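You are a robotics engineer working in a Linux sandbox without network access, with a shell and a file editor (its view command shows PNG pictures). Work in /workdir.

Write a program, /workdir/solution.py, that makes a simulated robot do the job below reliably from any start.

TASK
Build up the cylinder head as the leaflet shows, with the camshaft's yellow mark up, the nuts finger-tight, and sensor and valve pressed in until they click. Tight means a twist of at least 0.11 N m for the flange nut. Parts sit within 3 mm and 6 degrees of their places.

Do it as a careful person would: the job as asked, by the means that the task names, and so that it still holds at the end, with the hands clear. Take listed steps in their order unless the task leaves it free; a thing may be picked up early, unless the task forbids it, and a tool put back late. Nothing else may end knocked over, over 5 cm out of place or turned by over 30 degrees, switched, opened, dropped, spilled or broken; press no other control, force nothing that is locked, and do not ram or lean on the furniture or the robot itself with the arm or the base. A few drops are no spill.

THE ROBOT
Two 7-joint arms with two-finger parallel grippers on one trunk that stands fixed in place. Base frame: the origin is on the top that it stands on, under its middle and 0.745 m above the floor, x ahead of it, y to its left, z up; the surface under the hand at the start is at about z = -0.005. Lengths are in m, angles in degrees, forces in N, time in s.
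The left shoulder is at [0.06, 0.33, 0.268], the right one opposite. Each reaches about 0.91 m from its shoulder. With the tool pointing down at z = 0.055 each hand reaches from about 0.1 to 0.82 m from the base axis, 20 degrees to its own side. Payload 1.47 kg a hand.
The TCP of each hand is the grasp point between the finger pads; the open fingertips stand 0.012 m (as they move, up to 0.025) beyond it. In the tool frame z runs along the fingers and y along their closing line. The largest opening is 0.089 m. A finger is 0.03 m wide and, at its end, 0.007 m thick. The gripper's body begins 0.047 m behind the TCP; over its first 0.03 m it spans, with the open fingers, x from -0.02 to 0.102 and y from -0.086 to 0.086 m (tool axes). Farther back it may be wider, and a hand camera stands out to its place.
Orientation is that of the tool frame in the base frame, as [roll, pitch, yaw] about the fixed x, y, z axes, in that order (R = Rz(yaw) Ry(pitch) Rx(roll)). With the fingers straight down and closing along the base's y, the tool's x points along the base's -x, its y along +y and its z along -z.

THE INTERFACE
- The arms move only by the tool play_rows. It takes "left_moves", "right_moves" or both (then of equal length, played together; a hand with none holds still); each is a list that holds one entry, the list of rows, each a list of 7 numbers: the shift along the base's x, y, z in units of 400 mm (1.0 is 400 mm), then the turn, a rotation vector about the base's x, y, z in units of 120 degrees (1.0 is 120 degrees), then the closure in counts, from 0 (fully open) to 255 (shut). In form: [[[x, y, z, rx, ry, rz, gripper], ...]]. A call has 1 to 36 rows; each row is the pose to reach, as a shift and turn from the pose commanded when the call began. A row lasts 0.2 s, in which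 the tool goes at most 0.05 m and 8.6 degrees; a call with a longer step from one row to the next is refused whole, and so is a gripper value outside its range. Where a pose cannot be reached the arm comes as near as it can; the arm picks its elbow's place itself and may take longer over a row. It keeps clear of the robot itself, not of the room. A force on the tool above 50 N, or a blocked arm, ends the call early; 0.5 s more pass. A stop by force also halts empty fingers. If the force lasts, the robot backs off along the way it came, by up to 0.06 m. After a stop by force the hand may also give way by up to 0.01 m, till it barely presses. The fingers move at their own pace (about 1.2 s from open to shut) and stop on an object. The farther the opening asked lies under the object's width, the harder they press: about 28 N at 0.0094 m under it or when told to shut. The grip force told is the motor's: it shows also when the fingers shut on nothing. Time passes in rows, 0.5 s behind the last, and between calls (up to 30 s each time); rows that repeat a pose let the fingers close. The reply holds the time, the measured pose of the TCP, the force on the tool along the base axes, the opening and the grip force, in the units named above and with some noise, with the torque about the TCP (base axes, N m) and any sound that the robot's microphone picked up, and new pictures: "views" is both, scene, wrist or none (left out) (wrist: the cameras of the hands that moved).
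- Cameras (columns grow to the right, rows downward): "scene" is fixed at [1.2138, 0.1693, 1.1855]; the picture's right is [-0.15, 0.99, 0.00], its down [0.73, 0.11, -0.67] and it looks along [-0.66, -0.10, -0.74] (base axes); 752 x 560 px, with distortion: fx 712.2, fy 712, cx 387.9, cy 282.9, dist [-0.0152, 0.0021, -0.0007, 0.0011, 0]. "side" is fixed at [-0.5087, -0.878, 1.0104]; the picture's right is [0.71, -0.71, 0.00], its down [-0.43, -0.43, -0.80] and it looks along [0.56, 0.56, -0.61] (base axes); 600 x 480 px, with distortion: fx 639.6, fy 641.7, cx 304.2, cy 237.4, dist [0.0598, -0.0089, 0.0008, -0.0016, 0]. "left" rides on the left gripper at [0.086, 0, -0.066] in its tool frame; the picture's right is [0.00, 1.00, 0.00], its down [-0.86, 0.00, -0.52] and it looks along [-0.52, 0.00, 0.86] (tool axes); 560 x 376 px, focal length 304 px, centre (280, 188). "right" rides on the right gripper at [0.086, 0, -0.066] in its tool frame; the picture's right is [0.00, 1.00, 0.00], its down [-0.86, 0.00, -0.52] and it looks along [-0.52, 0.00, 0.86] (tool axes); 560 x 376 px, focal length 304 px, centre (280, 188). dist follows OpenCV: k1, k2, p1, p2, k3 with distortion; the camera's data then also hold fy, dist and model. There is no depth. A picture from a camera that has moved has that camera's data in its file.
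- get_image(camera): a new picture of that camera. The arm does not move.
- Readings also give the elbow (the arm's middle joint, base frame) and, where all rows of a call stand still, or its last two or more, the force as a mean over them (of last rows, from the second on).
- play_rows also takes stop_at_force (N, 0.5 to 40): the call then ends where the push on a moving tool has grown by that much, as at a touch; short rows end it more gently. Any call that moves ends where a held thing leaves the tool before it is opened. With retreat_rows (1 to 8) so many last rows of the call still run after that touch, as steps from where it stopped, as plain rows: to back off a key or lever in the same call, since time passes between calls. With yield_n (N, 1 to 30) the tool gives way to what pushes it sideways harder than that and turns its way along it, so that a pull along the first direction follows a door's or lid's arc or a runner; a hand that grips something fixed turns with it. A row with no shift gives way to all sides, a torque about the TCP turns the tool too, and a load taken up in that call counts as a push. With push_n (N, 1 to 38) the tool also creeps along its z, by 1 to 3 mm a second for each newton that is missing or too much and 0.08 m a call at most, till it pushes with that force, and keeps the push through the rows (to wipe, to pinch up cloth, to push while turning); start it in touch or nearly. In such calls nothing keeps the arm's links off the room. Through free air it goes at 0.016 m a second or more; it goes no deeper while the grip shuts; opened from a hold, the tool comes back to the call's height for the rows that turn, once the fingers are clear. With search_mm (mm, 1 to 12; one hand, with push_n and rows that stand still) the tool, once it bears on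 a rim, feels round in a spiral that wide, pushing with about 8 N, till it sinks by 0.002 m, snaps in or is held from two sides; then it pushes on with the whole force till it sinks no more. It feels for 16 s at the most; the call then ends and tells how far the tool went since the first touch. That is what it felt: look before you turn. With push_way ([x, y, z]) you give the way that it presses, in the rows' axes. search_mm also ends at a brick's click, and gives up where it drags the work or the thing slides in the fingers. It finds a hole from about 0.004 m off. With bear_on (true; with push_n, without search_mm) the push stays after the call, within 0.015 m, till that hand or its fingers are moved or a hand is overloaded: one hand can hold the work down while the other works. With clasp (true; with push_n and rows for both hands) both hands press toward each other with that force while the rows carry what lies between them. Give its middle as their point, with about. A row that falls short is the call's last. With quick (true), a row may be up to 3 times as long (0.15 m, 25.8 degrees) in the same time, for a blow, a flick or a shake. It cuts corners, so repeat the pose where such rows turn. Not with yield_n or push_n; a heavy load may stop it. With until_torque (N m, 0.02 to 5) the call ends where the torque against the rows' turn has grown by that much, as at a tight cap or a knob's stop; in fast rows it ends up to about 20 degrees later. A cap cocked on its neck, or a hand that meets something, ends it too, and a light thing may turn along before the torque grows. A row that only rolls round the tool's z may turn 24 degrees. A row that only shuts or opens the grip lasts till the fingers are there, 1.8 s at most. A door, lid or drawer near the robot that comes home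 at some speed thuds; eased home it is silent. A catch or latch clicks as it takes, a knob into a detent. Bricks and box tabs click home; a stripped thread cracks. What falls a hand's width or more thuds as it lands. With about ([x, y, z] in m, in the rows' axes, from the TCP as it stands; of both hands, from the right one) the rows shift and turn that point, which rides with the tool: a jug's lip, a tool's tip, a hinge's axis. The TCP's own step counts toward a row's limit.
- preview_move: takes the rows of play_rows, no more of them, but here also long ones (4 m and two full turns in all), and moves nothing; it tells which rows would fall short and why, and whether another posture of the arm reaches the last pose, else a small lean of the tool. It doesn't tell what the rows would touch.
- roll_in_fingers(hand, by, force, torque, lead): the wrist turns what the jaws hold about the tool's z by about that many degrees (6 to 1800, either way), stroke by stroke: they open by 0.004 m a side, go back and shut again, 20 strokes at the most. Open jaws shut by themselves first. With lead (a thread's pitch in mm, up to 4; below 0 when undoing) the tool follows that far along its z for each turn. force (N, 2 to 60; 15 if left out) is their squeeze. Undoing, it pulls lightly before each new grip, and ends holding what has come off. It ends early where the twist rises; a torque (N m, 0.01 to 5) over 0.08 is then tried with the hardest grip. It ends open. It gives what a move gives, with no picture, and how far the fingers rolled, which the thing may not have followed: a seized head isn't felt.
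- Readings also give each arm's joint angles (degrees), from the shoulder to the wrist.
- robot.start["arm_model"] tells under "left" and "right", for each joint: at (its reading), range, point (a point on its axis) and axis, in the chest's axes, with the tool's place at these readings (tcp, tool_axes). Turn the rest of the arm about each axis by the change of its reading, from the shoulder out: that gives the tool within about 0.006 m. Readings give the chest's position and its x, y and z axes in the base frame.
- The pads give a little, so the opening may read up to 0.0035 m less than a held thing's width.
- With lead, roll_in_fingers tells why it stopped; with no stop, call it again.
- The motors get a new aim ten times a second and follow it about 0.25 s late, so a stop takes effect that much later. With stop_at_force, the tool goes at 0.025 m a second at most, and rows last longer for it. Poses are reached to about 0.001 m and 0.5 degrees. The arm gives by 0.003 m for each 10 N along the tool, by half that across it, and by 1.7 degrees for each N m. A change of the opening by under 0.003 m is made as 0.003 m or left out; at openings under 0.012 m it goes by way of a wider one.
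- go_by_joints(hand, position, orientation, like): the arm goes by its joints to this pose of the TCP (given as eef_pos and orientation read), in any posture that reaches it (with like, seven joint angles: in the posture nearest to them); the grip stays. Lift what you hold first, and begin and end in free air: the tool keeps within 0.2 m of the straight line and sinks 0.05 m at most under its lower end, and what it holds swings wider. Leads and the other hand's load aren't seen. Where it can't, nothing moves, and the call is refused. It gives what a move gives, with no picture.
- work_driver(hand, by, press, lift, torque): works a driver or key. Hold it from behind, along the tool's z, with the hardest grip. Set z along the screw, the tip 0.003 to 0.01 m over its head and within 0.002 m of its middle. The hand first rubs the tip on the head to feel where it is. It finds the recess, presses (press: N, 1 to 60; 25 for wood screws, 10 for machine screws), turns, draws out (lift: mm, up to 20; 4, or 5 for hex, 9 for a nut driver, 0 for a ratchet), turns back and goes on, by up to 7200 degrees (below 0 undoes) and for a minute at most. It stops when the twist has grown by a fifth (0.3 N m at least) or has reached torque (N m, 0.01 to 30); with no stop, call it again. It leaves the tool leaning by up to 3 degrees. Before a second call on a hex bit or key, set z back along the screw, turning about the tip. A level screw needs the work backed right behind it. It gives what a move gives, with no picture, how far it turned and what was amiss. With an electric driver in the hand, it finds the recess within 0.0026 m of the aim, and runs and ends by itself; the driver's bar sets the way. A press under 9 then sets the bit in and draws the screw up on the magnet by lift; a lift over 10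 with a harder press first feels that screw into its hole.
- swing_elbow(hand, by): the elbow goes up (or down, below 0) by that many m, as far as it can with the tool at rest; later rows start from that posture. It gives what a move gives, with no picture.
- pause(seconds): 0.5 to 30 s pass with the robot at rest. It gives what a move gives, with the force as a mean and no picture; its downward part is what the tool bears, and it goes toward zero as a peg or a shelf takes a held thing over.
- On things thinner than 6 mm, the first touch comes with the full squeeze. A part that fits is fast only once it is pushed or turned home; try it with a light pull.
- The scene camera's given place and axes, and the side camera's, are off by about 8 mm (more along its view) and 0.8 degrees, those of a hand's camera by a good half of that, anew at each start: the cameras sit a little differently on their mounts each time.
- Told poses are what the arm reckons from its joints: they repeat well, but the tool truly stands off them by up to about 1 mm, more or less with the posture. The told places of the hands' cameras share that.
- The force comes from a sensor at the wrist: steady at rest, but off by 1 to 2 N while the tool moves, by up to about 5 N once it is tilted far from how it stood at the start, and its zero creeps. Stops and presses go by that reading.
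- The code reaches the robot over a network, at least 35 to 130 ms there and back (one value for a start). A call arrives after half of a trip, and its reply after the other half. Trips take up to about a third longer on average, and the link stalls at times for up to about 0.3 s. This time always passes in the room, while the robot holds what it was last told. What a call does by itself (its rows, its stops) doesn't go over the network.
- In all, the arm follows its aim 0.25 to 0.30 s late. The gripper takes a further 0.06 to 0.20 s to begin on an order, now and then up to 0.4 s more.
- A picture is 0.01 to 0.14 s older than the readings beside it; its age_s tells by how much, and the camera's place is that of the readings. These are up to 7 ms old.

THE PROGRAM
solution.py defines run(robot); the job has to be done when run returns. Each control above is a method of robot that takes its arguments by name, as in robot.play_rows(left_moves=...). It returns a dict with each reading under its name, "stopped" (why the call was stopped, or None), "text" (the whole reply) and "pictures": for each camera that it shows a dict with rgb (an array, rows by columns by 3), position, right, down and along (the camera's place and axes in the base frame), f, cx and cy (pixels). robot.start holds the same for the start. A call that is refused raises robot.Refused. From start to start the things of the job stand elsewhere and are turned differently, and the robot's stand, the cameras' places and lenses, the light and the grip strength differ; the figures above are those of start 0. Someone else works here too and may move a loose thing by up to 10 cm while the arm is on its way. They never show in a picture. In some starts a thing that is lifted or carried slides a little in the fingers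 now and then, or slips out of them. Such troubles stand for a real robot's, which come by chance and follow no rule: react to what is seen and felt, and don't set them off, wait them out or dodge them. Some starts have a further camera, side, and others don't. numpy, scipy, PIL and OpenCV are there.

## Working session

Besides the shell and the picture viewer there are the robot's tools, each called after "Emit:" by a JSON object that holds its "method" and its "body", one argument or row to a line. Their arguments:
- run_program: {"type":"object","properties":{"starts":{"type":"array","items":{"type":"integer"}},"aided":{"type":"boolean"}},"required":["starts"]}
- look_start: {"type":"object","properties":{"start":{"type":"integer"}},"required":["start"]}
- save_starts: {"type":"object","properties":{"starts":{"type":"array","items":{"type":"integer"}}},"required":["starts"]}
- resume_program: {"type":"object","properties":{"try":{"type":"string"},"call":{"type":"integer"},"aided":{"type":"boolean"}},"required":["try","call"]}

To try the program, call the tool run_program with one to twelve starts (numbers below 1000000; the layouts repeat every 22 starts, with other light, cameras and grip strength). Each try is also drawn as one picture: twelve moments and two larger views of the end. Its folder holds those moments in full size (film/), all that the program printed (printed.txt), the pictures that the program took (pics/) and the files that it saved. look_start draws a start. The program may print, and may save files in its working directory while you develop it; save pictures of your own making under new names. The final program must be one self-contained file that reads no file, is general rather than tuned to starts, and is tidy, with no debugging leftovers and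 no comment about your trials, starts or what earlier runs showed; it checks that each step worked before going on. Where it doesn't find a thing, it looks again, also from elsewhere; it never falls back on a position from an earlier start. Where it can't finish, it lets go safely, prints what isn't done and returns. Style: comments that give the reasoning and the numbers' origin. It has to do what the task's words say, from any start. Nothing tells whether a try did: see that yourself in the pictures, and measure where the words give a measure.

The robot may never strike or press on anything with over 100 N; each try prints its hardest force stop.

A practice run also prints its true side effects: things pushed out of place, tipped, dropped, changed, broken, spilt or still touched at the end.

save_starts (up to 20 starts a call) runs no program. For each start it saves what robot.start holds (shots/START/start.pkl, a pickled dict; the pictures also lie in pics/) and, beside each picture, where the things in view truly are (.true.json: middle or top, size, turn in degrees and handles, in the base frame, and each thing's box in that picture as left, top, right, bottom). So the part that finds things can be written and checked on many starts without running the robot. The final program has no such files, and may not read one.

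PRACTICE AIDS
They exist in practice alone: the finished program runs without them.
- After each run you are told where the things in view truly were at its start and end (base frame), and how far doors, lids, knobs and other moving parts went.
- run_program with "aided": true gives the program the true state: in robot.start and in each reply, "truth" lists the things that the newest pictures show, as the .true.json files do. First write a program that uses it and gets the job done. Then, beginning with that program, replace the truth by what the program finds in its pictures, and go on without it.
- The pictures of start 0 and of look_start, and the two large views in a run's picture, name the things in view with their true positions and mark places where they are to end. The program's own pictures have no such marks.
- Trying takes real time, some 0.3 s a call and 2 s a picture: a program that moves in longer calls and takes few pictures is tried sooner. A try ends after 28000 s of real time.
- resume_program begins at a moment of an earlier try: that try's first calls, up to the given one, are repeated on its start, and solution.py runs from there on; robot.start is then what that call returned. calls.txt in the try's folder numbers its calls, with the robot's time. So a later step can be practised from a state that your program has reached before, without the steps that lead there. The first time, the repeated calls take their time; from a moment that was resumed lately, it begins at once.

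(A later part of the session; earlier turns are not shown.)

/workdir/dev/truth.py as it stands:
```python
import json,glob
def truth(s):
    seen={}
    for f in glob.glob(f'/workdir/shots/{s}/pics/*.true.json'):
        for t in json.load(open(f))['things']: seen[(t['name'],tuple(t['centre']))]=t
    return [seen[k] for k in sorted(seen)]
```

```bash
cd /workdir; cat src/70_job.py
```

```text
# ---------------------------------------------------------------------------- the job

# The leaflet's steps: each kind of part, and where its origin comes to lie in the head's frame.
LEAFLET = ([(INLET, (0, y, 12.5)) for y in INLET_BORES]
           + [(EXHAUST, (0, y, 12.5)) for y in EXHAUST_BORES]
           + [(CAMSHAFT, (0, 0, 41.5))]
           + [(CAP, (0, y, 55)) for y in BEARINGS]
           + [(NUT, (x, y, 74)) for x, y in STUDS]
           + [(VALVE, (*VALVE_BOSS, 29.1)), (SENSOR, (*SENSOR_BOSS, 34.3))])
# How far above its place a part meets the rim or stud, and how far it is at most once past it.
ENTRY = {INLET: (14.5, 7), EXHAUST: (14.5, 7), CAMSHAFT: (15, 3.5), CAP: (36, 6), NUT: (10, 9.2),
         SENSOR: (17.4, 15), VALVE: (18, 15.5)}


class Job:
    """The bench as far as it is known, and the work on it."""

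    def __init__(self, robot):
        left, right = self.hands = Hand(robot, 'left'), Hand(robot, 'right')
        left.other, right.other = right, left
        self.at_work = None
        self.head, self.seats, self.loose, self.fitted = None, [], [], []
        self.mistaken, self.barred, self.picked_at = [], [], None
        # Until the bench has been seen, anything up to the height of a bottle may stand anywhere.
        self.room = Room(0, np.full(BENCH.shape, 0.27))
        self.chance = np.random.default_rng(0)
        self.setbacks = 0

    # ---- what is where

    @property
    def floor(self):
        return self.head.at[2] - DECK * MM

    def things(self, without=None):
        return [thing for thing in (self.head, FEET, *self.loose, *self.fitted) if thing is not without]

    def map_room(self, without=None):
        """room has all that may be in the way; firm leaves out low clutter, whose outline is vague."""
        things = self.things(without)
        if self.missing()[CAMSHAFT] and not any(hand.load for hand in self.hands):
            # A camshaft that has gone missing may lie across the head and stick out from it.
            things.append(Thing(Shape([(box(250, 350), 0, 125)]), self.head.T))
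        self.room = Room(self.floor, self.floor + self.clutter, things)
        self.firm = Room(self.floor, self.floor + self.clutter * self.tall, things)

    def missing(self):
        return (Counter(seat.shape for seat in self.seats)
                - Counter(part.shape for part in self.loose + self.fitted))

    def use(self, hand):
        if self.at_work is hand.other:
            self.park(hand.other)
        self.at_work = hand

    def park(self, hand):
        """Pointing back over the aisle, an arm turns its shoulder's bulge away from the work."""
        hand.travel(hand.outstretched(155 * hand.arm.outward, 0.38), self.room)
        hand.resting, self.at_work = hand.joints, None

    def tour(self, hand, poses):
        """Pictures from those of the poses that the hand can get to."""
        self.use(hand)
        hand.open(0)
        views = []
        for T in poses:
            with contextlib.suppress(Failed):
                hand.travel(T, self.room)
                views.append(hand.look())
        return views

    def overview(self, hand):
        """Round the arm's own foot, then straight down on its half of the bench."""
        side, foot = hand.arm.outward, hand.arm.shoulder * [1, 1, 0]
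        spots = np.array([(12, 6, 0), (24, 8, 0), (58, 10, 0), (38, 33, 0), (62, 33, 0), (58, 56, 0),
                          (34, 56, 0)]) * [0.01, 0.01 * side, 0]
        return self.tour(hand, [looking_at(foot + placed(spin(UP, yaw), 0.09 * X), 0.47, yaw, 0)
                                for yaw in side * np.array([80, 15, -45])]
                         + [looking_at(spot, 0.46, heading(spot - foot), 31) for spot in spots])

    def round_the_head(self, hand):
        """Down along the head's walls, then at its deck from unlike angles, to calibrate on."""
        side = hand.arm.outward
        return self.tour(hand, [
            self.head.T @ looking_at((x, side * y, -0.01), 0.21, side * yaw, tilt)
            for x, y, yaw, tilt in ((0.06, 0.09, 0, 10), (0, 0.17, 80, 5), (-0.06, 0.09, -170, 10),
                                    (0, 0.09, -90, 0), (0, 0.09, -20, -15), (0, 0.09, 50, 55))])

    def survey(self):
        """Looks over the whole bench for the parts that are still to be fitted."""
        views = [view for hand in self.hands for view in self.overview(hand)]
        first = self.head is None
        if first:
            head = find_head(views)
            if (calibrate(views, head, (0.014, 0.005, 0.003)) < 1).sum() < 20:
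                raise Failed('the cylinder head was not found')
            self.head = head
            self.map_clutter(views)
        views += [view for hand in self.hands[::-1] for view in self.round_the_head(hand)]
        if first:
            calibrate(views, head, (0.004, 0.002))
            lying = spin(UP, 180) @ spin(X, 90)
            self.seats = [Thing(kind, head.T @ pose(np.multiply(place, MM))
                                @ (lying if kind is CAMSHAFT else pose())) for kind, place in LEAFLET]
        self.map_clutter(views)
        self.spot_parts(views, (-0.04, -0.74), (0.78, 0.78))

    def map_clutter(self, views):
        learn_colours(views, self.head)
        self.clutter, self.bench = carve(views, self.head, self.floor)
        self.clutter[grown(BENCH.cover([c for part in self.fitted for c in part.clouds()]), 10)] = 0
        for part in self.loose:
            self.single_out(part)
        # Glossy things lose up to 10 mm of their outline to the bench that they mirror.
        high = self.clutter * (self.clutter > 0.09)
        self.clutter = np.maximum(self.clutter, cv2.dilate(high, disc(4)))
        self.tall = grown(high > 0, 12)
        self.map_room()

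    def single_out(self, part):
        """Takes a part out of the clutter, since its shape is known."""
        self.clutter[grown(BENCH.cover(part.clouds()), 5) & (self.clutter < 0.09)] = 0

    def guesses(self, views, low, high):
        """Evidence and pose for missing parts on the bench or the deck, the most promising first."""
        fixtures, wanted = [self.head, STAND, *self.fitted], self.missing()
        # A part may lie across the head's rails, which are only 5 mm high.
        deck, *others = [cloud for thing in self.things() for cloud in thing.clouds()
                         if cloud[:, 2].max() > self.floor + 0.006]
        deck, taken = BENCH.cover([deck]), BENCH.cover(others)
        levels = [(self.floor, deck | ~self.bench | (self.tall & (self.clutter > 0.045)))]
        guesses = []
        for z, off_level in levels + [(self.head.at[2], ~deck)] * (self.picked_at is not None):
            if wanted[CAMSHAFT]:
                guesses += [(100 * share, shaft) for share, shaft in
                            guess_camshaft(views, Grid(cell=0.003), z, fixtures) if share > 0.35]
            guesses += guess_parts(wanted, views, Grid(low, high), z, fixtures, taken | off_level)
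        guesses.sort(key=lambda guess: -guess[0] / 3**sum(map(guess[1].is_like, self.mistaken)))
        return [guess for guess in guesses if guess[0] > 0.05]

    def spot_parts(self, views, low, high):
        """Adds to the loose parts those missing ones that the views show.

        What lies in an unusual way, or is sought after a setback, has to stand a close look.
        """
        found, rejected = np.zeros(BENCH.shape, bool), []
        for evidence, guess in self.guesses(views, low, high):
            if (not self.missing()[guess.shape] or found[BENCH.cover(guess.clouds())].mean() > 0.25
                    or any(map(guess.is_like, rejected))):
                continue
            part = copy.copy(guess)
            evident = part.shape is CAMSHAFT or (evidence > 0.7 and lies_right(part) and not self.setbacks)
            if evident or (len(rejected) < 4 and self.inspect(part)):
                self.loose.append(part)
                self.single_out(part)
                found |= BENCH.cover(part.clouds())
            elif len(rejected) < 4:
                rejected.append(guess)
        self.mistaken += rejected
        self.map_room()

    def look_around(self, place, poses):
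        """Pictures with the hand that is nearer to a place; the poses have x pointing away from it."""
        hand = min(self.hands, key=lambda hand: length(hand.arm.shoulder - place) - 0.1 * (hand is self.at_work))
        self.map_room()
        return self.tour(hand, pose(place) @ spin(UP, heading(place - hand.arm.shoulder)) @ poses)

    def inspect(self, part):
        """Looks at a part from all round to learn how it lies; returns whether it is there at all."""
        views = self.look_around(part.at, [looking_at((0, 0, 0), 0.17, yaw, 0) @ pose(-0.015 * X)
                                           for yaw in (-135, -45, 45, 135)])
        return recognise(part, views, self.things(part), thorough=True) > 0.3

    def search(self, place):
        """Looks for a part that went missing near a place."""
        views = self.look_around(place * [1, 1, 0], [looking_at(spot, 0.36, 0, 20)
                                                     for spot in level(ring(0.09, corners=4), 0)])
        self.spot_parts(views, place[:2] - 0.25, place[:2] + 0.25)

    # ---- choosing how to reach

    def crowding(self, option):
        """The cost of how near the hand comes to things; infinite where it would meet one."""
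        shell = skin(round(option.opening, 3), 0.004)
        points = placed(option.T, shell)
        # Only the fingers may come really close.
        firm = self.firm.from_things(points) - 0.003 * (shell[:, 2] < -0.02)
        barred = any(length((T - option.T)[:3, 3]) < 0.015 and abs(T[:, 1] @ option.T[:, 1]) > 0.93
                     for T in self.barred)
        if barred or firm.min() < 0.5 * MM or points[:, 2].min() < self.floor + 1.5 * MM:
            return np.inf
        return (3 * np.maximum(1 - firm / 0.006, 0)
                + np.maximum(1 - self.room.from_things(points) / 0.004, 0)).sum()

    def choices(self, options, hands, part=None, load=None):
        """Yields the hands and options that will do, best first, weighing no more than it must.

        The options take up a part, or bring a load, or are for the empty hand.
        After a setback, chance is mixed in, so that the same choice is not made over and over.
        """
        def costs(hand, option):
            far = max(length((option.T[:3, 3] - hand.arm.shoulder)[:2]) - 0.5, 0)
            yield (option.cost + 300 * far + 25 * (hand.other is self.at_work)
                   + self.chance.uniform(0, 40 * self.setbacks))
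            yield self.crowding(option)
            hand = hand.holding(part.seen_from(option.T) if part else load)
            yield hand.posture(option.T, self.room)[1]
            yield np.inf if hand.stance(option.T, self.room) is None else 0

        queue = [(0, number, costs(*choice), choice)
                 for number, choice in enumerate(itertools.product(hands, options))]
        while queue and queue[0][0] < np.inf:
            cost, number, rest, choice = heapq.heappop(queue)
            more = next(rest, None)
            if more is None:
                yield choice
            else:
                heapq.heappush(queue, (cost + more, number, rest, choice))

    def way_into(self, seat, hand, load, width):
        """The best tool pose that has a load in its seat, or None."""
        turns = np.arange(-180, 180, 180 if seat.shape is CAP else 15)
        tools = [seat.T @ spin(UP, angle) @ inverse(load.T) for angle in turns]
        # Where the hand cannot lean enough to get the mark up, it gets it as near as it can.
        options = [Option(T, width + 0.007, 20 * abs(angle) * (seat.shape is CAMSHAFT))
                   for T, angle in zip(tools, turns) if abs(T[2, 1]) < 0.75 and T[2, 2] < 0]
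        return next((option.T for _, option in self.choices(options, [hand], load=load)), None)

    def way_to_fit(self, parts, seat):
        """A part, hand and grasp that get a part straight into the seat, or None."""
        for part in parts:
            self.map_room(without=part)
            for hand, grasp in itertools.islice(self.choices(fitting_grasps(part), self.hands, part), 12):
                if self.way_into(seat, hand, part.seen_from(grasp.T), grasp.width) is not None:
                    return part, hand, grasp
        return None

    def free_spots(self, hand, seat):
        """Places on the bench with room around them, in easy reach and near the seat, best first."""
        spots = np.mgrid[0.19:0.6:0.04, -0.56:0.57:0.04, 0:1].reshape(3, -1).T + self.floor * UP
        spots = spots[~grown(~self.bench, 35)[BENCH.index(spots)]]
        own, other = (length((spots - each.arm.shoulder)[:, :2]) for each in (hand, hand.other))
        costs = (100 * length(spots - seat.at) - 3000 * self.room.from_things(spots)
                 + 200 * abs(own - 0.4) + 1000 * np.maximum(0.3 - np.minimum(own, other), 0))
        return spots[costs.argsort()]

    def ways_down(self, part, hand, grasp, seat, turn_over):
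        """Yields tool poses that lay a part down on a free spot, once it is held by a grasp."""
        opening, load, tools = grasp.width + 0.012, part.seen_from(grasp.T), []
        held = placed(load.T, part.shape.corners[::5])
        for lie in ways_to_lie(part, grasp.T, turn_over):
            T = lie @ inverse(load.T)
            # Where the fingers reach the bench first, the part falls the last few mm.
            fall = max(0.002 - placed(T, skin(round(opening, 3), 0.004))[:, 2].min(), 0)
            if fall < (0.012 if part.shape is NUT else 0.005):
                tools += [spin(UP, yaw) @ raised(T, fall) for yaw in range(0, 360, 30)]
        for spot in self.free_spots(hand, seat) if tools else ():
            options = [Option(T, opening) for T in pose(spot) @ np.array(tools)
                       if self.room.from_things(placed(T, held)).min() > 0.02
                       and self.bench[BENCH.index(placed(T, held))].all()
                       and distance_to(placed(T, held), *TRUNK).min() > 0.09]
            for _, option in itertools.islice(self.choices(options, [hand], load=load), 3):
                yield option.T

    # ---- handling

    def hover(self, hand, T):
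        """Brings the hand over a pose, in the posture that it will need down there."""
        self.map_room()
        self.use(hand)
        if length((hand.T - T)[:2, 3]) > 0.003 or degrees_apart(hand.T, T) > 3:
            hand.travel(raised(T, HOVER), self.room, hand.stance(T, self.room))

    def reach_down(self, hand, T):
        if hand.lower(T, 0.005) > 0.002:
            hand.move(raised(hand.T, HOVER))
            raise Failed('something is in the way of the hand')
        hand.move(T)

    def pick(self, part, hand, grasp):
        """Looks at a part from close by, grips it as it then lies, and lifts it."""
        hand.open(grasp.opening)
        self.hover(hand, grasp.T)
        self.reach_down(hand, raised(grasp.T, HOVER))
        grip = inverse(part.T) @ grasp.T
        if recognise(part, [hand.look()], self.things(part)) < (0.28 if self.setbacks else 0.36):
            self.forget(part, f'the {part.shape.name} is not where it was seen')
        T = part.T @ grip
        self.map_room(without=part)
        if degrees_apart(T, grasp.T) > 45 or self.crowding(grasp._replace(T=T)) == np.inf:
            raise Failed(f'the {part.shape.name} lies otherwise than it seemed')
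        hand.move(raised(T, HOVER))
        # Should the fingers come down on something, this grasp is not tried again.
        self.barred.append(T)
        self.reach_down(hand, T)
        self.barred.pop()
        hand.open(0)
        if part.shape is CAMSHAFT and grasp.width > 0.03:
            self.square_up(hand, T, part)
        if not -0.003 < hand.gap - grasp.width < (0.002 if is_round(part) else 0.005):
            self.let_go(hand, grasp.opening)
            self.forget(part, f'the fingers did not meet the {part.shape.name} as expected')
        self.loose.remove(part)
        hand.load, self.picked_at = Thing(part.shape, inverse(grip)), hand.T
        hand.move(raised(hand.T, 0.04), 0.012)
        self.check_load(hand)

    def forget(self, part, why):
        self.loose.remove(part)
        self.mistaken.append(part)
        raise Lost(why, part.at)

    def square_up(self, hand, T, shaft):
        """Rolls the grip about the camshaft until both lobes bear.

        The jaws then close to 30.4 mm; each degree off, to either side, adds 0.18 mm.
        """
        angle, way = 0, 1
        for _ in range(5):
            gap = hand.gap
            if not 0.03055 < gap < 0.035:
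                break
            angle += way * min((gap - 0.0303) / (0.18 * MM), 7)
            hand.open(0.038)
            hand.move(shaft.T @ spin(UP, angle) @ inverse(shaft.T) @ T)
            hand.open(0)
            way *= 1 if hand.gap < gap else -1

    def check_load(self, hand):
        """A slide of 3 mm is made up for by feel, and so is a turn that moves the ends by as much."""
        part, (x, y, z) = hand.held, hand.T[:3, :3].T
        twists = np.r_[np.c_[[3 * x, y, 3 * z], np.zeros((3, 3))] * MM,
                       freedom(turns=[(y, 2 if part.shape is CAMSHAFT else 5)])]
        if fit(part, [hand.look()], twists)[0] < 0.33:
            raise Failed(f'the {part.shape.name} has shifted in the fingers')

    def let_go(self, hand, opening):
        hand.open(opening)
        hand.move(raised(hand.T, HOVER), 0.015)

    def lay_down(self, hand, T):
        self.hover(hand, T)
        hand.lower(raised(T, 0.006), 0.005)
        if hand.lower(T, 0.002) > 0.015:
            hand.move(raised(hand.T, HOVER))
            raise Failed('the place to lay the part down is not free')
        part = Thing(hand.load.shape, T @ hand.load.T)
        self.loose.insert(0, part)
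        self.let_go(hand, hand.gap + 0.008)
        if part.shape is not CAMSHAFT:
            height = placed(part.T, part.shape.corners)[:, 2].min() - self.floor
            part.T = raised(part.T, -height * (height < 0.015))
            if not self.inspect(part):
                self.forget(part, f'the {part.shape.name} did not stay where it was laid')

    def shift(self, parts, seat):
        """Moves one of the parts to where it can be taken better, turning it over if need be."""
        for turn_over, part in itertools.product((True, False), parts):
            if turn_over and lies_right(part):
                continue
            self.map_room(without=part)
            options = handling_grasps(part, heading(self.head.T[:, 0]), self.chance)
            for hand, grasp in self.choices(options, self.hands, part):
                best = None
                for T in itertools.islice(self.ways_down(part, hand, grasp, seat, turn_over), 24):
                    good = self.way_to_fit([Thing(part.shape, T @ inverse(grasp.T) @ part.T)], seat)
                    best = T if good or best is None else best
                    if good:
                        break
                if best is not None:
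                    self.pick(part, hand, grasp)
                    return self.lay_down(hand, best)
        raise Failed(f'no {seat.shape.name} can be gripped')

    def fetch(self, seat):
        """Takes a part for the seat in hand, and returns that hand."""
        if not any(part.shape is seat.shape for part in self.loose):
            self.survey()
        for _ in range(5):
            parts = [part for part in self.loose if part.shape is seat.shape]
            if not parts:
                raise Failed(f'no {seat.shape.name} was found')
            way = self.way_to_fit(parts, seat)
            if way:
                self.pick(*way)
                return way[1]
            self.shift(parts, seat)
        raise Failed(f'the {seat.shape.name} would not lie as it must')

    # ---- fitting

    def bring(self, seat, hand):
        """Takes the load to its seat and lowers it past the rim or onto the stud."""
        T = self.way_into(seat, hand, hand.load, hand.gap)
        if T is None:
            raise Failed('the place cannot be reached with this grip')
        self.hover(hand, T)
        self.check_load(hand)
        rim, past = np.multiply(ENTRY[seat.shape], MM)
        self.reach_down(hand, raised(T, rim + 0.007))
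        if hand.lower(raised(T, -0.002), 0.002) - 0.002 > past:
            felt = hand.feel(hand.T, push_n=7, search_mm=4, push_way=[0, 0, -1])
            # A nut sinks too little to tell by its height, but the stud's tip holds it all round.
            if (hand.T - T)[2, 3] > past + 0.002 * (seat.shape is NUT and 'two sides' in felt):
                hand.move(raised(hand.T, HOVER), 0.015)
                raise Failed(f'the {seat.shape.name} did not go in')
        return T

    def tighten(self, hand, T):
        """Centres a nut on the stud's tip and leans on it with 2 N so that it catches; then runs it down."""
        hand.move(raised(hand.T, 0.002))
        hand.press(4, 0.006)
        hand.feel(raised(hand.T, -0.0007))
        hand.load, touched = None, hand.T
        for _ in range(7):
            # M8 has a lead of 1.25 mm; the torque is well over the 0.11 N m that is asked.
            hand.call('roll_in_fingers', hand=hand.side, by=1000, lead=1.25, torque=0.2)
            tight = 'rose to the torque' in hand.reply['text']
            if tight or hand.gap < 0.012 or (hand.T - T)[2, 3] < -0.003:
                break
        # From the stud's tip to the cap it is 8 mm.
        seated = tight and (touched - hand.T)[2, 3] > 0.005
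        self.let_go(hand, hand.gap)
        if not seated:
            raise Lost('the nut did not run down tight', T[:3, 3])

    def click_home(self, seat):
        """Presses on a plug's top with shut fingers: in the grip it would slide before it clicks."""
        top = seat.at + seat.shape.corners[:, 2].max() * UP
        options = [Option(pose(top) @ pointing_down(yaw, tilt) @ pose(-fingertip(0) * UP), 0, 9 * abs(tilt))
                   for yaw in range(0, 360, 15) for tilt in (0, 8, -8)]
        self.map_room(without=seat)
        hand, option = next(self.choices(options, self.hands), (None, None))
        if not hand:
            raise Failed(f'the top of the {seat.shape.name} cannot be reached')
        hand.open(0)
        self.hover(hand, option.T)
        self.reach_down(hand, raised(option.T, 0.020))
        hand.lower(raised(option.T, -0.005), 0.002)
        # A push fit takes up to 35 N. Until it clicks, it stands 3 mm proud.
        clicked = hand.press(41, (hand.T - option.T)[2, 3] + 0.005)
        above = (hand.T - option.T)[2, 3]
        hand.move(raised(hand.T, HOVER))
        if above < -0.004:
            self.fitted.remove(seat)
            raise Lost(f'the {seat.shape.name} is not in its boss', seat.at)
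        if not clicked and above > 0.0015:
            raise Failed(f'the {seat.shape.name} did not click')

    def check_camshaft(self, seat):
        """Looks at the sprocket's inner face, where the yellow mark runs from the shaft to the teeth."""
        poses = [self.head.T @ looking_at((0, 0.17, 0.05), 0.16, yaw, -5) for yaw in (-90, -60, -120)]
        views = next(filter(None, (self.tour(self.hands[0], [T]) for T in poses)), None)
        if not views:
            raise Failed('the yellow mark cannot be looked at')
        shaft, angles = Thing(CAMSHAFT, seat.T), np.arange(-60, 61)
        share = fit(shaft, views, freedom(0.005), self.things(seat))[0]
        face = placed(shaft.T @ spin(UP, angles), np.array([(0, r, 194) for r in range(19, 24)]) * MM)
        yellow = (views[0].sample(views[0].project(face)) - views[0].camera.grey)[..., 2].mean(1) > 0.5
        off = np.median(angles[yellow]) if yellow.any() else 0
        if share < 0.36 or length(shaft.at - seat.at) > 0.003 or not yellow.any() or abs(off) > 5:
            self.fitted.remove(seat)
            self.loose.append(Thing(CAMSHAFT, shaft.T @ spin(UP, off)))
            raise Failed('the camshaft does not lie in its bearings with the mark up')

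    def put_back(self):
        """Lays down what a failed attempt has left in a hand, so that it is gripped afresh."""
        for hand in self.hands:
            if hand.load:
                self.map_room()
                part, grasp = Thing(hand.load.shape, self.picked_at @ hand.load.T), self.picked_at
                spots = self.ways_down(part, hand, Option(grasp, 0, 0, hand.gap), part, False)
                unmoved = length((hand.T - grasp)[:2, 3]) < 0.003 and self.setbacks < 6
                self.lay_down(hand, grasp if unmoved else next(spots, grasp))

    def install(self, seat):
        self.put_back()
        clicked = False
        if seat not in self.fitted:
            hand = self.fetch(seat)
            T = self.bring(seat, hand)
            if seat.shape is NUT:
                self.tighten(hand, T)
            else:
                # A plug stands by itself only once its sealing ring is in; the grip holds 25 N.
                clicked = hand.press(*((24, (hand.T - T)[2, 3] - 0.003) if seat.shape in PLUGS else (2, 0.002)))
                self.let_go(hand, hand.gap + 0.007)
            self.fitted.append(seat)
            self.map_room()
        if seat.shape in PLUGS and not clicked:
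            self.click_home(seat)
        elif seat.shape is CAMSHAFT:
            self.check_camshaft(seat)

    def persist(self, step, *arguments, attempts=16):
        """Tries a step until it works; returns whether it did."""
        lost, self.barred = None, []
        for self.setbacks in range(attempts):
            try:
                if lost is not None:
                    self.search(lost)
                step(*arguments)
                return True
            except (Failed, self.hands[0].robot.Refused) as trouble:
                print(f'Setback: {trouble.args[0]}.')
                lost = trouble.args[1] if isinstance(trouble, Lost) else None
        return False

    def begin(self):
        for hand in self.hands:
            self.park(hand)
        self.survey()

    def finish(self):
        """Leaves the hands empty and clear. A load that has no way back is set down where it is."""
        for hand in self.hands:
            if hand.load and self.setbacks > 6:
                hand.lower(raised(hand.T, self.floor - hand.held.at[2]), 0.005)
                self.let_go(hand, hand.gap + 0.008)
        self.put_back()
        if self.at_work:
            self.park(self.at_work)


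def run(robot):
    job, done = Job(robot), 0
    if job.persist(job.begin, attempts=3):
        # A later step would cover up an earlier one, so the work ends at the first that fails.
        while done < len(LEAFLET) and job.persist(job.install, job.seats[done]):
            done += 1
    job.persist(job.finish)
    left = Counter(kind.name for kind, _ in LEAFLET[done:])
    print('Not done: ' + ', '.join(f'{count} x {name}' for name, count in left.items()) if left
          else 'The cylinder head is built up.')
```

```bash
cd /workdir; cat src/45_parts.py src/40_find.py
```

```text
def best_views(thing, views, fixtures, count=3):
    """The views that show most of a thing, from nearest by."""
    points = placed(thing.T, thing.shape.corners[::7])
    worth = {}
    for view in sorted(views, key=lambda view: length(view.eye - thing.at)):
        share = view.sees(points, fixtures).mean()
        if share:
            worth[view] = share**2 / length(view.eye - thing.at)
        if len(worth) > 2 * count:
            break
    return sorted(worth, key=worth.get, reverse=True)[:count]


def is_round(part):
    """Whether a part looks the same from all sides, as it stands."""
    return part.shape in TAPPETS and abs(part.T[2, 2]) > 0.9


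def leeway(part, shift):
    """The twists within which a part that lies still is fitted."""
    axis, across = part.T[:3, 2], unit(np.cross(UP, part.T[:3, 2]))
    if part.shape is CAMSHAFT:
        return freedom(shift, shift, [(UP, 300 * shift), (across, 300 * shift), (axis, 12)])
    return freedom(shift, 0, [] if is_round(part) else [(UP, 30 if part.shape is NUT else 10)])


LEANING = freedom(0.003, 0.005, [(UP, 8), (X, 14), (Y, 14)])


def shading(part, view):
    """From -1 to 1, how far light and dark bear out which end of a part is which."""
    eye = placed(inverse(part.T), view.eye)
    fan = part.T @ spin(UP, heading(eye) + np.arange(-50, 51, 10))

    def light(points):
        points = placed(fan, np.multiply(points, MM))
        seen = view.sees(points.reshape(-1, 3)).mean() > 0.6
        return view.sample(view.project(points))[..., 0].mean(0) * seen

    if part.shape is SENSOR:
        spigot, connector = light([(8.2, 0, -27), (7.7, 0, 25)])
        return np.clip(spigot - connector, -1, 1)
    if part.shape in TAPPETS and 0.42 < abs(unit(eye)[2]) < 0.97:
        # Seen aslant, the far wall of the recess is a band that is 0.3 or more darker than what
        # lies on either side of it. On the plain end no band is darker than 0.1.
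        end, radius = np.sign(eye[2]), part.shape.spans[0][1] / 2 / MM
        across = light([(inset - radius, 0, 13 * end) for inset in np.arange(1.4, 9, 0.25)])
        band = max(min(across[:k + 1].max(), across[k:k + 11].max()) - across[k] for k in range(len(across)))
        return end * np.clip((0.18 - band) / 0.1, -1, 1) * across.any()
    return 0


Likeness = namedtuple('Likeness', 'evidence share part')


def likeness(part, views, twists, others, favour=0.0):
    """Fits a copy of a part. Any clutter bears out a quarter of its edges; the rest is evidence."""
    part = copy.copy(part)
    share, visible = fit(part, views, twists, others)
    ends = np.mean([shading(part, view) for view in views])
    return Likeness((share + favour + 0.1 * ends - 0.25) * visible, share, part)


def recognise(part, views, others, thorough=False):
    """Fits a part anew, and also as it might lie otherwise; returns the share of edges borne out.

    Only several views from all round tell every way to lie, and whether it leans on something.
    """
    if part.shape is CAMSHAFT:
        poses = part.T @ spin(UP, np.arange(0, 360, 24))
    elif thorough:
        foot = pose([*part.at[:2], placed(part.T, part.shape.corners)[:, 2].min()])
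        poses = [foot @ spin(UP, yaw) @ rest for rest in part.shape.rests for yaw in yaws_of(part.shape, rest)]
    else:
        poses = [part.T @ spin(X if abs(part.T[2, 2]) > 0.9 else unit(part.T[2, :3] * [1, 1, 0]), 180)]
    # What is believed is given up only for what is better by more than the scatter of the fits.
    found = [likeness(each, views, leeway(each, 0.005), others, 0.04 * (each is part))
             for each in (part, *(Thing(part.shape, T) for T in poses))]
    if thorough and part.shape is not CAMSHAFT:
        for flat in heapq.nlargest(3, found, key=lambda each: each.share):
            propped = flat
            for _ in range(3):
                propped = likeness(propped.part, views, LEANING, others, -0.04)
            found += [propped] * bool(propped.part.at[2] > flat.part.at[2] + 0.002)
    _, share, best = max(found, key=lambda each: each.evidence)
    part.T = best.T
    return share


def yaws_of(kind, rest):
    """Turns about the vertical, close enough for a fit, in which a resting part looks different."""
    on_end = abs(rest[2, 2]) > 0.9
    return [0] if on_end and kind is not CAP else range(0, 180 if on_end else 360, 15)


def guess_camshaft(views, grid, floor, fixtures):
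    """Yields evidence and pose. It lies on its cradle with its axis 39 mm up, or tipped by the sprocket."""
    mosaic = Mosaic(views, grid, floor + 0.03, fixtures)
    yaws = range(0, 180, 2)
    scores = np.array([mosaic.matches(Thing(CAMSHAFT, spin(UP, yaw) @ spin(X, 90))) for yaw in yaws])
    for (_, best, cell), flip, (height, pitch) in itertools.product(
            peaks(scores, 7)[:2], (0, 180), ((0.039, 0), (0.020, 2))):
        shaft = Thing(CAMSHAFT, pose([*grid.point(*cell), floor + height])
                      @ spin(UP, yaws[best] + flip) @ spin(X, 90 - pitch))
        yield fit(shaft, best_views(shaft, views, fixtures), leeway(shaft, 0.006), fixtures)[0], shaft


def guess_parts(wanted, views, grid, floor, fixtures, taken):
    """Yields evidence and pose for small parts on a level surface; wanted counts each kind."""
    low, high = (Mosaic(views, grid, floor + height, fixtures) for height in (0.011, 0.026))
    free = ~taken[BENCH.index(grid.point(*np.indices(grid.shape)))]
    few = wanted.total() < 4
    for kind, rest in ((kind, rest) for kind in wanted for rest in kind.rests):
        on_end = abs(rest[2, 2]) > 0.9
        mosaic = high if on_end and kind is not NUT else low
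        yaws = yaws_of(kind, rest)
        scores = free * np.array([mosaic.matches(Thing(kind, spin(UP, yaw) @ rest)) for yaw in yaws])
        usual = rest is kind.rests[0]
        likely = peaks(scores, 5)[:30 if usual else 10] if few else peaks(scores, 9)[:18 if usual else 4]
        for (match, best, cell), flip in itertools.product(likely, [0] if on_end else [0, 180]):
            part = Thing(kind, pose([*grid.point(*cell), floor]) @ spin(UP, yaws[best] + flip) @ rest)
            seen_in = best_views(part, views, fixtures)
            share, visible = fit(part, seen_in, leeway(part, 0.004), fixtures)
            if few:
                share = max(share, fit(copy.copy(part), seen_in, LEANING, fixtures)[0])
            # Any clutter bears out some 30 % of a shape's edges; long outlines prove more.
            size = visible / sum((1 / length(view.eye - part.at) for view in seen_in), 1e-9)
            if taken[BENCH.cover(part.clouds())].mean() < 0.4:
                yield (share - 0.3) * np.sqrt(size) * match * (1 if usual else 0.7), part


# ---------------------------------------------------------------------------- reading the bench

def learn_colours(views, head):
    """Notes how each camera renders the bare bench and the colourless metal of the deck."""
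    deck = placed(head.T, np.mgrid[-0.056:0.06:0.028, -0.15:0.151:0.01, 0:1].reshape(3, -1).T)
    bench = np.mgrid[0.14:0.6:0.02, -0.4:0.5:0.02, 0:1].reshape(3, -1).T
    for camera in {view.camera for view in views}:
        grey, green = (np.concatenate([
            view.sample(view.project(points)[None])[0][view.sees(points, [head, STAND])]
            for view in views if view.camera is camera]) for points in (deck, bench))
        # The brighter half of the deck may be burnt out to white.
        camera.grey = np.median(grey[grey[:, 0] <= np.median(grey[:, 0])], 0)
        camera.bench = np.median(green, 0)


def tints(colour):
    """From colours in which the bench is (0, 1, .) and grey (., 0, 0): how much each looks like
    bench, and how much like brass or wood, from 0 to 1.

    Both benches, green and blue, have more green than red. So have shiny sides that mirror
    them; only top faces can be relied on to stand out.
    """
    light, green, red = np.moveaxis(colour, -1, 0)
    warm = np.clip((red - 0.2) / 0.2, 0, 1) * (green < 1)
    bench = np.clip((green - 0.35) / 0.3, 0, 1) * np.clip((0.7 - light) / 0.2, 0, 1)
    return bench * (1 - warm), warm


def balanced(view):
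    grey, bench = view.camera.grey, view.camera.bench
    colour = (view.colour - np.float32(grey)) / np.float32([1, bench[1] - grey[1], 1])
    colour[view.burnt_out, 1] = 0
    green = abs(colour[..., 1] - 1) < 0.3
    colour[..., 0] -= np.median(colour[green, 0]) if green.mean() > 0.05 else bench[0] - grey[0]
    return colour


def see_through(view, fixtures):
    """The pixels that show open bench or a fixture, and so empty space in front of it."""
    colour = cv2.GaussianBlur(balanced(view), (0, 0), 1.0)
    bench, warm = tints(colour)
    # A green carton or a mirroring side is told from the bench by the sharp edge around it.
    slope = sum(cv2.Sobel(colour[..., :2], -1, *way)**2 for way in ((1, 0), (0, 1))) / 64
    smooth = (bench > 0.5) & (slope @ np.float32([1, 0.16]) < 0.04**2) & (colour[..., 1] < 1.9)
    _, labels = cv2.connectedComponents(np.uint8(smooth), connectivity=4)
    area = np.bincount(labels.ravel())
    wide = (area > 1500) & (np.bincount(labels.ravel(), colour[..., 1].ravel()) < 1.5 * area)
    clear = (wide[labels] & smooth) | (view.outline(fixtures) & (warm < 0.5))
    # Specks of dirt and the seams along the fixtures are closed up.
    return ~grown(~grown(clear, 3), 3) & ~view.fingers


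def carve(views, head, floor):
    """How high things stand on the bench, or may stand where no picture shows; and the bench's extent."""
    grid, fixtures = Grid(cell=2 * BENCH.cell), [Thing(HEAD_BULK, head.T), STAND]
    through = [np.uint8(see_through(view, fixtures)) * 255 for view in views]
    heights, rising = np.zeros(grid.shape, np.float32), True
    for height in np.r_[0.006:0.06:0.006, 0.06:0.305:0.012]:
        z, solid = floor + height, np.ones(grid.shape, bool)
        for view, clear in zip(views, through):
            if view.eye[2] > z + 0.02:
                solid &= (view.flatten(clear, grid, z) < 200) | view.shadow(fixtures, grid, z)
        # Up to 45 mm a top face may stand on sides that look like bench; higher up nothing floats.
        rising = solid & (rising | (height < 0.045))
        heights[rising] = height + 0.004
    # Furniture beyond the edge may pass for bench in one picture, but not in most of them.
    votes = sum(view.flatten(np.float32(clear) - 140 * ~view.fingers, grid, floor)
                for view, clear in zip(views, through))
    heights, votes = (np.kron(cells, np.ones((2, 2), np.float32)) for cells in (heights, votes))
    wide_open = grown(~grown((heights > 0) | (votes <= 0), 15), 12)
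    extent = BENCH.cover([BENCH.point(*np.nonzero(wide_open))])
    # No picture shows what is behind the columns, and the hands do not go there.
    unseen = Thing(Shape([(box(90, 700, -40), 0, 0)]), pose())
    known = grown(BENCH.cover(head.clouds() + FEET.clouds() + unseen.clouds()), 3)
    # Tall things at the bench's edge stand partly outside of what is seen to be bench.
    return heights * ((extent | grown(extent & (heights > 0.09), 40)) & ~known), extent


class Mosaic:
    """The pictures merged on a level plane: what lies at that height comes out sharp."""

    def __init__(self, views, grid, z, fixtures):
        self.grid = grid
        total = np.zeros(grid.shape + (4,), np.float32)
        x, y = (np.float32(low + grid.cell * np.arange(n)) for low, n in zip(grid.low, grid.shape))
        for view in views:
            flat = view.flatten(np.dstack([balanced(view), np.float32(~view.fingers)]), grid, z)
            # Views from straight above count most: they show the least of the things' sides.
            aside = (x[:, None] - float(view.eye[0]))**2 + (y - float(view.eye[1]))**2
            weight = flat[..., 3] * cv2.blur(flat[..., 3], (15, 15))**6 / (0.02 + aside)**2
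            flat[..., 3] = 1
            total += flat * (weight * ~view.shadow(fixtures, grid, z))[..., None]
        self.colour = total[..., :3] / np.maximum(total[..., 3:], 1e-3)
        bench, self.warm = tints(self.colour)
        self.solid = (1 - bench) * (total[..., 3] > 1)
        self.edges = edge_field(self.colour * np.float32([1, 0.5, 1]), 0.08)

    def matches(self, thing):
        """For each cell, how well the thing's outline would match with its origin there."""
        reach = self.grid.cell * np.ceil(length(thing.shape.corners).max() / self.grid.cell + 3)
        fine = Grid([-reach - self.grid.cell / 3] * 2, [reach + self.grid.cell * 2 / 3] * 2,
                    self.grid.cell / 3)
        inside = cv2.resize(np.float32(fine.cover(thing.clouds())), None, fx=1 / 3, fy=1 / 3,
                            interpolation=cv2.INTER_AREA)
        outline = edge_field(inside[..., None], 0.5)
        edges = sum(cv2.filter2D(a, -1, b) for a, b in zip(self.edges, outline))
        tint = 0.5 + 0.5 * self.warm if thing.shape.brass else 1 - self.warm
        filled = cv2.filter2D(self.solid * tint, -1, inside / inside.sum())
        return np.float32(edges / np.hypot(*outline).sum() * filled)


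def edge_field(image, soft):
    """Edge directions as doubled angles, so that it is the same which side is the darker."""
    dx, dy = (cv2.Sobel(image, -1, *way).reshape(image.shape) / 8 for way in ((0, 1), (1, 0)))
    power = dot(dx, dx) + dot(dy, dy) + soft**2
    return (dot(dx, dx) - dot(dy, dy)) / power, 2 * dot(dx, dy) / power
```

```bash
cd /workdir; for s in 22 23 24 25 26 27 28 29 32 33 37 38; do echo == $s; grep 'missing\|INSPECT\|PRINT' runs/036_start$s/log.txt | cut -c1-200; done
```

```text
== 22
[175 c82]    INSPECT flange nut 0 [170.6, -401.9, 1.0] tilt 0 true ([-0.6, -1.1, -0.0], 0) share 0.00 moved [0.0, 0.0, 0.0] 0.0 deg 
[199 c95]    INSPECT flange nut v032 4 [386.0, 274.8, 1.0] tilt 180 true share 0.22 moved [4.9, 3.5, 0.0] 180.0 deg 
[199 c95] missing {'flange nut': 1} odd []
== 23
[143 c78] missing {} odd []
== 24
[199 c105]    INSPECT flange nut v032 3 [260.9, -274.6, -1.4] tilt 0 true ([0.1, -0.4, -0.6], 0) share 0.60 moved [0.1, -0.1, 0.0] 10.1 deg 
[199 c105] missing {} odd []
== 25
[208 c105]    INSPECT flange nut v032 4 [236.9, -423.8, 1.5] tilt 0 true ([0.1, -0.2, -0.5], 0) share 0.57 moved [-0.8, -0.3, 0.0] 23.2 deg 
[208 c105] missing {} odd []
== 26
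[146 c79] missing {} odd []
== 27
[145 c79] missing {'flange nut': 1} odd []
== 28
[186 c91]    INSPECT inlet tappet v032 4 [327.7, 403.0, 12.7] tilt 0 true share 0.06 moved [-5.2, -6.2, 0.0] 0.0 deg 
[195 c94]    INSPECT bearing cap 0 [-11.4, -365.5, 8.7] tilt 90 true share 0.00 moved [0.0, 0.0, 0.0] 0.0 deg 
[212 c104]    INSPECT valve v036 4 [318.8, -176.2, 10.4] tilt 90 true share 0.31 moved [2.3, -1.7, 0.0] 3.4 deg 
[212 c104] missing {'inlet tappet': 4, 'exhaust tappet': 4, 'camshaft': 1, 'bearing cap': 1, 'sensor': 1} odd []
== 29
[142 c79] missing {} odd []
== 32
[144 c81] missing {} odd []
== 33
[197 c94]    INSPECT sensor v032 4 [541.9, -209.4, 11.4] tilt 90 true share 0.56 moved [-0.0, 0.4, 0.0] 0.1 deg 
[226 c108]    INSPECT exhaust tappet v036 4 [472.0, 322.7, 11.0] tilt 0 true share 0.07 moved [-1.4, 1.0, 0.0] 0.0 deg 
[248 c118]    INSPECT exhaust tappet v040 4 [153.2, 60.7, 11.0] tilt 90 true share 0.19 moved [4.4, 6.2, -0.0] 85.2 deg 
[267 c127]    INSPECT exhaust tappet v044 4 [587.3, 211.0, 11.0] tilt 0 true share 0.04 moved [4.0, 7.3, 0.0] 0.0 deg 
[267 c127] missing {'inlet tappet': 4, 'exhaust tappet': 4, 'camshaft': 1, 'valve': 1} odd []
== 37
[184 c88]    INSPECT valve v032 4 [437.1, 28.9, 6.5] tilt 90 true share 0.36 moved [0.0, -0.4, 0.0] 0.2 deg 
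[205 c97]    INSPECT sensor v036 4 [438.5, 350.5, 9.2] tilt 90 true share 0.51 moved [-0.1, -0.5, 0.0] 0.0 deg 
[205 c97] missing {} odd []
== 38
[140 c78] missing {} odd []
```

```bash
cd /workdir; cat dev/lib.py; cat dev/drops.py; cat dev/state.py; ls runs/036_start28 | head -100 | tr '\n' ' '; head -20 runs/036_start28/log.txt | cut -c1-200
```

```text
import glob,json,pickle,sys,time
for _f in sorted(glob.glob('/workdir/src/[0-9]*.py')): exec(compile(open(_f).read(),_f,'exec'))
sys.path.insert(0,'/workdir/dev')
from truth import truth
np.set_printoptions(precision=4,suppress=True,linewidth=170)
cv2.setNumThreads(1)
def load_view(f,cams):
    c=json.load(open(f[:-4]+'.json')); c['rgb']=cv2.imread(f)[:,:,::-1]; h=c['hand']
    T=pose(c[h+'_pos'],Rot.from_euler('xyz',c[h+'_ori'],degrees=True).as_matrix())
    v=View(c,cams[h],T,c[h+'_gap']); v.rgb=c['rgb']; v.name=f; v.hand=h; v.tool=T; return v
def load_survey(s,cams=None):
    cams=cams or {h:Camera() for h in('left','right')}
    return [load_view(f,cams) for f in sorted(glob.glob(f'/workdir/survey/{s}/v*.png'))],cams
def table_z(s): return np.mean([t['centre'][2]-.013 for t in truth(s%100) if 'tappet' in t['name']])
def draw(view,things,others=(),scale=3,crop=None,colour=(0,0,255)):
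    im=cv2.resize(view.rgb[:,:,::-1],None,fx=scale,fy=scale,interpolation=cv2.INTER_CUBIC)
    for t in things:
        a,b=t.shape.edges(placed(inverse(t.T),view.eye)); a,b=placed(t.T,a),placed(t.T,b)
        n=np.maximum(1,(length(view.project(a)-view.project(b))*scale/5).clip(0,300)).astype(int)
        P=np.concatenate([np.linspace(x,y,k,endpoint=False) for x,y,k in zip(a,b,n)])
        for u in view.project(P[view.sees(P,[t,*others])]): 
            x,y=np.rint((u+.5)*scale-.5).astype(int); im[y,x]=colour
    if crop:
        u=np.rint(view.project(things[0].at)*scale).astype(int); c=crop*scale
        im=cv2.getRectSubPix(im,(2*c,2*c),(float(u[0]),float(u[1])))
    return im
def sheet(ims,cols,out='v/m.png'):
    h=max(i.shape[0] for i in ims);w=max(i.shape[1] for i in ims); M=np.zeros((-(-len(ims)//cols)*h,cols*w,3),np.uint8)
    for k,i in enumerate(ims): M[k//cols*h:k//cols*h+i.shape[0],k%cols*w:k%cols*w+i.shape[1]]=i if i.ndim==3 else i[...,None]
    cv2.imwrite('/workdir/'+out,M)
__name__='x'; import sys; ARGS=sys.argv[1:]; sys.argv=['x','0','0']
exec(open('dev/plan.py').read()); fit=real_fit
def cams_of(run):
    st=pickle.load(open(f'runs/{run}/state00.pkl','rb')); cams={}
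    for h,c in zip(('left','right'),st['cams']): cams[h]=Camera(); cams[h].__dict__.update(c)
    return st,cams
def drops():
    for f in sorted(glob.glob('runs/*/drops.jsonl')):
        run=f.split('/')[1]; st,cams=cams_of(run)
        for l in open(f):
            d=json.loads(l); d['run']=run; d['head']=Thing(HEAD,st['head']); d['floor']=st['head'][2,3]-DECK*MM; d['st']=st; d['cams']=cams
            d['V']=[load_view(f'runs/{run}/{v}.png',cams) for v in d['views']]; yield d
def search_views(d):
    n=int(d['views'][0][1:])-1; V=[]
    while n>0 and json.load(open(f"runs/{d['run']}/v{n:03d}.json"))['stack'][-1:]==['search']: V.append(load_view(f"runs/{d['run']}/v{n:03d}.png",d['cams'])); n-=1
    return V
def labelled(last,runs=('029','034','035')):
    "yields run, view, believed Thing, truth entry or None, head"
    for r in sorted(glob.glob('runs/*')):
        run=r[5:]
        if run[:3] not in runs or not glob.glob(r+'/state00.pkl'): continue
        st,cams=cams_of(run); head=Thing(HEAD,st['head'])
        for f in sorted(glob.glob(r+'/v*.json')):
            d=json.load(open(f))
            if d['stack'][-1:]!=[last]: continue
            v=load_view(f[:-5]+'.png',cams); v.d=d
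            if d['load']: p=Thing(KINDS[d['load'][0]],v.tool@np.array(d['load'][1]))
            else:
                aim=placed(v.tool,.02*UP)-HOVER*UP
                p=min((Thing(KINDS[n],np.array(T)) for n,T in d['loose']),key=lambda t:length(t.at-aim))
                if length(p.at-aim)>.03: continue
            tr=[t for t in d['truth'] or [] if t['name']==p.shape.name and math.dist(t['centre'],p.at)<.012]
            yield run,v,p,tr[0] if tr else None,head
# builds the after-survey state of each layout from stored pictures
exec(open('dev/lib.py').read()); exec(open('dev/mock.py').read())
import os
os.makedirs('dev/st',exist_ok=True)
for s in map(int,sys.argv[1:]):
    t=time.process_time()
    job=Job(Mock(s%100)); V,_=load_survey(s,{h.side:h.camera for h in job.hands})
    far=[v for v in V[:20]]; near=V[20:]
    job.overview=lambda hand:[v for v in far if v.hand==hand.side]
    job.round_the_head=lambda hand:[v for v in near if v.hand==hand.side]
    INS=[]
    def ins(p):
        sh=recognise(p,best_views(p,V,[job.head],4),job.things(p),True); INS.append((p.shape.name,p.at.round(3).tolist(),round(float(p.T[2,2]),2),round(float(sh),2))); return sh>.3
    job.inspect=ins; g=job.guesses; G=[]
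    job.guesses=lambda *a:(G.extend(g(*a)),G)[1]
    job.survey(); ev=sorted(round(float(max(e for e,q in G if q.is_like(p))),2) for p in job.loose)
    fa=sorted((round(float(e),2) for e,q in G if all(length(q.at-p.at)>.03 for p in job.loose) and q.shape is not CAMSHAFT),reverse=True); print(s,'weakest',ev[:3],'false',fa[:2],INS)
    st=dict(head=job.head.T,clutter=job.clutter,bench=job.bench,tall=job.tall,loose=[(p.shape.name,p.T) for p in job.loose],seats=[(p.shape.name,p.T) for p in job.seats],cams=[h.camera.__dict__ for h in job.hands])
    pickle.dump(st,open(f'dev/st/{s%100}.pkl','wb')); print(s,len(job.loose),{k.name:v for k,v in job.missing().items()},round(time.process_time()-t),flush=True)
calls.txt film film.png log.txt moves.txt pics printed.txt solution.py state00.pkl v000.json v000.png v001.json v001.png v002.json v002.png v003.json v003.png v004.json v004.png v005.json v005.png v006.json v006.png v007.json v007.png v008.json v008.png v009.json v009.png v010.json v010.png v011.json v011.png v012.json v012.png v013.json v013.png v014.json v014.png v015.json v015.png v016.json v016.png v017.json v017.png v018.json v018.png v019.json v019.png v020.json v020.png v021.json v021.png v022.json v022.png v023.json v023.png v024.json v024.png v025.json v025.png v026.json v026.png v027.json v027.png v028.json v028.png v029.json v029.png v030.json v030.png v031.json v031.png v032.json v032.png v033.json v033.png v034.json v034.png v035.json v035.png v036.json v036.png v037.json v037.png v038.json v038.png v039.json v039.png [11 c4] survey 
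[121 c67]    OTHER POSTURE [39.0, -1.0, 0.0, 124.0, -9.0, 50.0, 47.0] [55.0, -1.0, -16.0, 124.0, -9.0, 50.0, 47.0]
[186 c91]    INSPECT inlet tappet v032 4 [327.7, 403.0, 12.7] tilt 0 true share 0.06 moved [-5.2, -6.2, 0.0] 0.0 deg 
[195 c94]    INSPECT bearing cap 0 [-11.4, -365.5, 8.7] tilt 90 true share 0.00 moved [0.0, 0.0, 0.0] 0.0 deg 
[212 c104]    INSPECT valve v036 4 [318.8, -176.2, 10.4] tilt 90 true share 0.31 moved [2.3, -1.7, 0.0] 3.4 deg 
[212 c104] missing {'inlet tappet': 4, 'exhaust tappet': 4, 'camshaft': 1, 'bearing cap': 1, 'sensor': 1} odd []
[212 c104] STATE 0 cpu 34
[212 c104] install inlet tappet [392.9, -153.3, 110.7]
[212 c104] survey 
[212 c104] Traceback (most recent call last):
  File "solution.py", line 1993, in run
    try: _run(Spy(robot))
         ~~~~^^^^^^^^^^^^
  File "solution.py", line 2029, in _run
    if not job.persist(job.install,seat,attempts=6):
           ~~~~~~~~~~~^^^^^^^^^^^^^^^^^^^^^^^^^^^^^
  File "solution.py", line 1864, in persist
    step(*arguments)
    ~~~~^^^^^^^^^^^^
  File "solution.py", line 1954, in g
```

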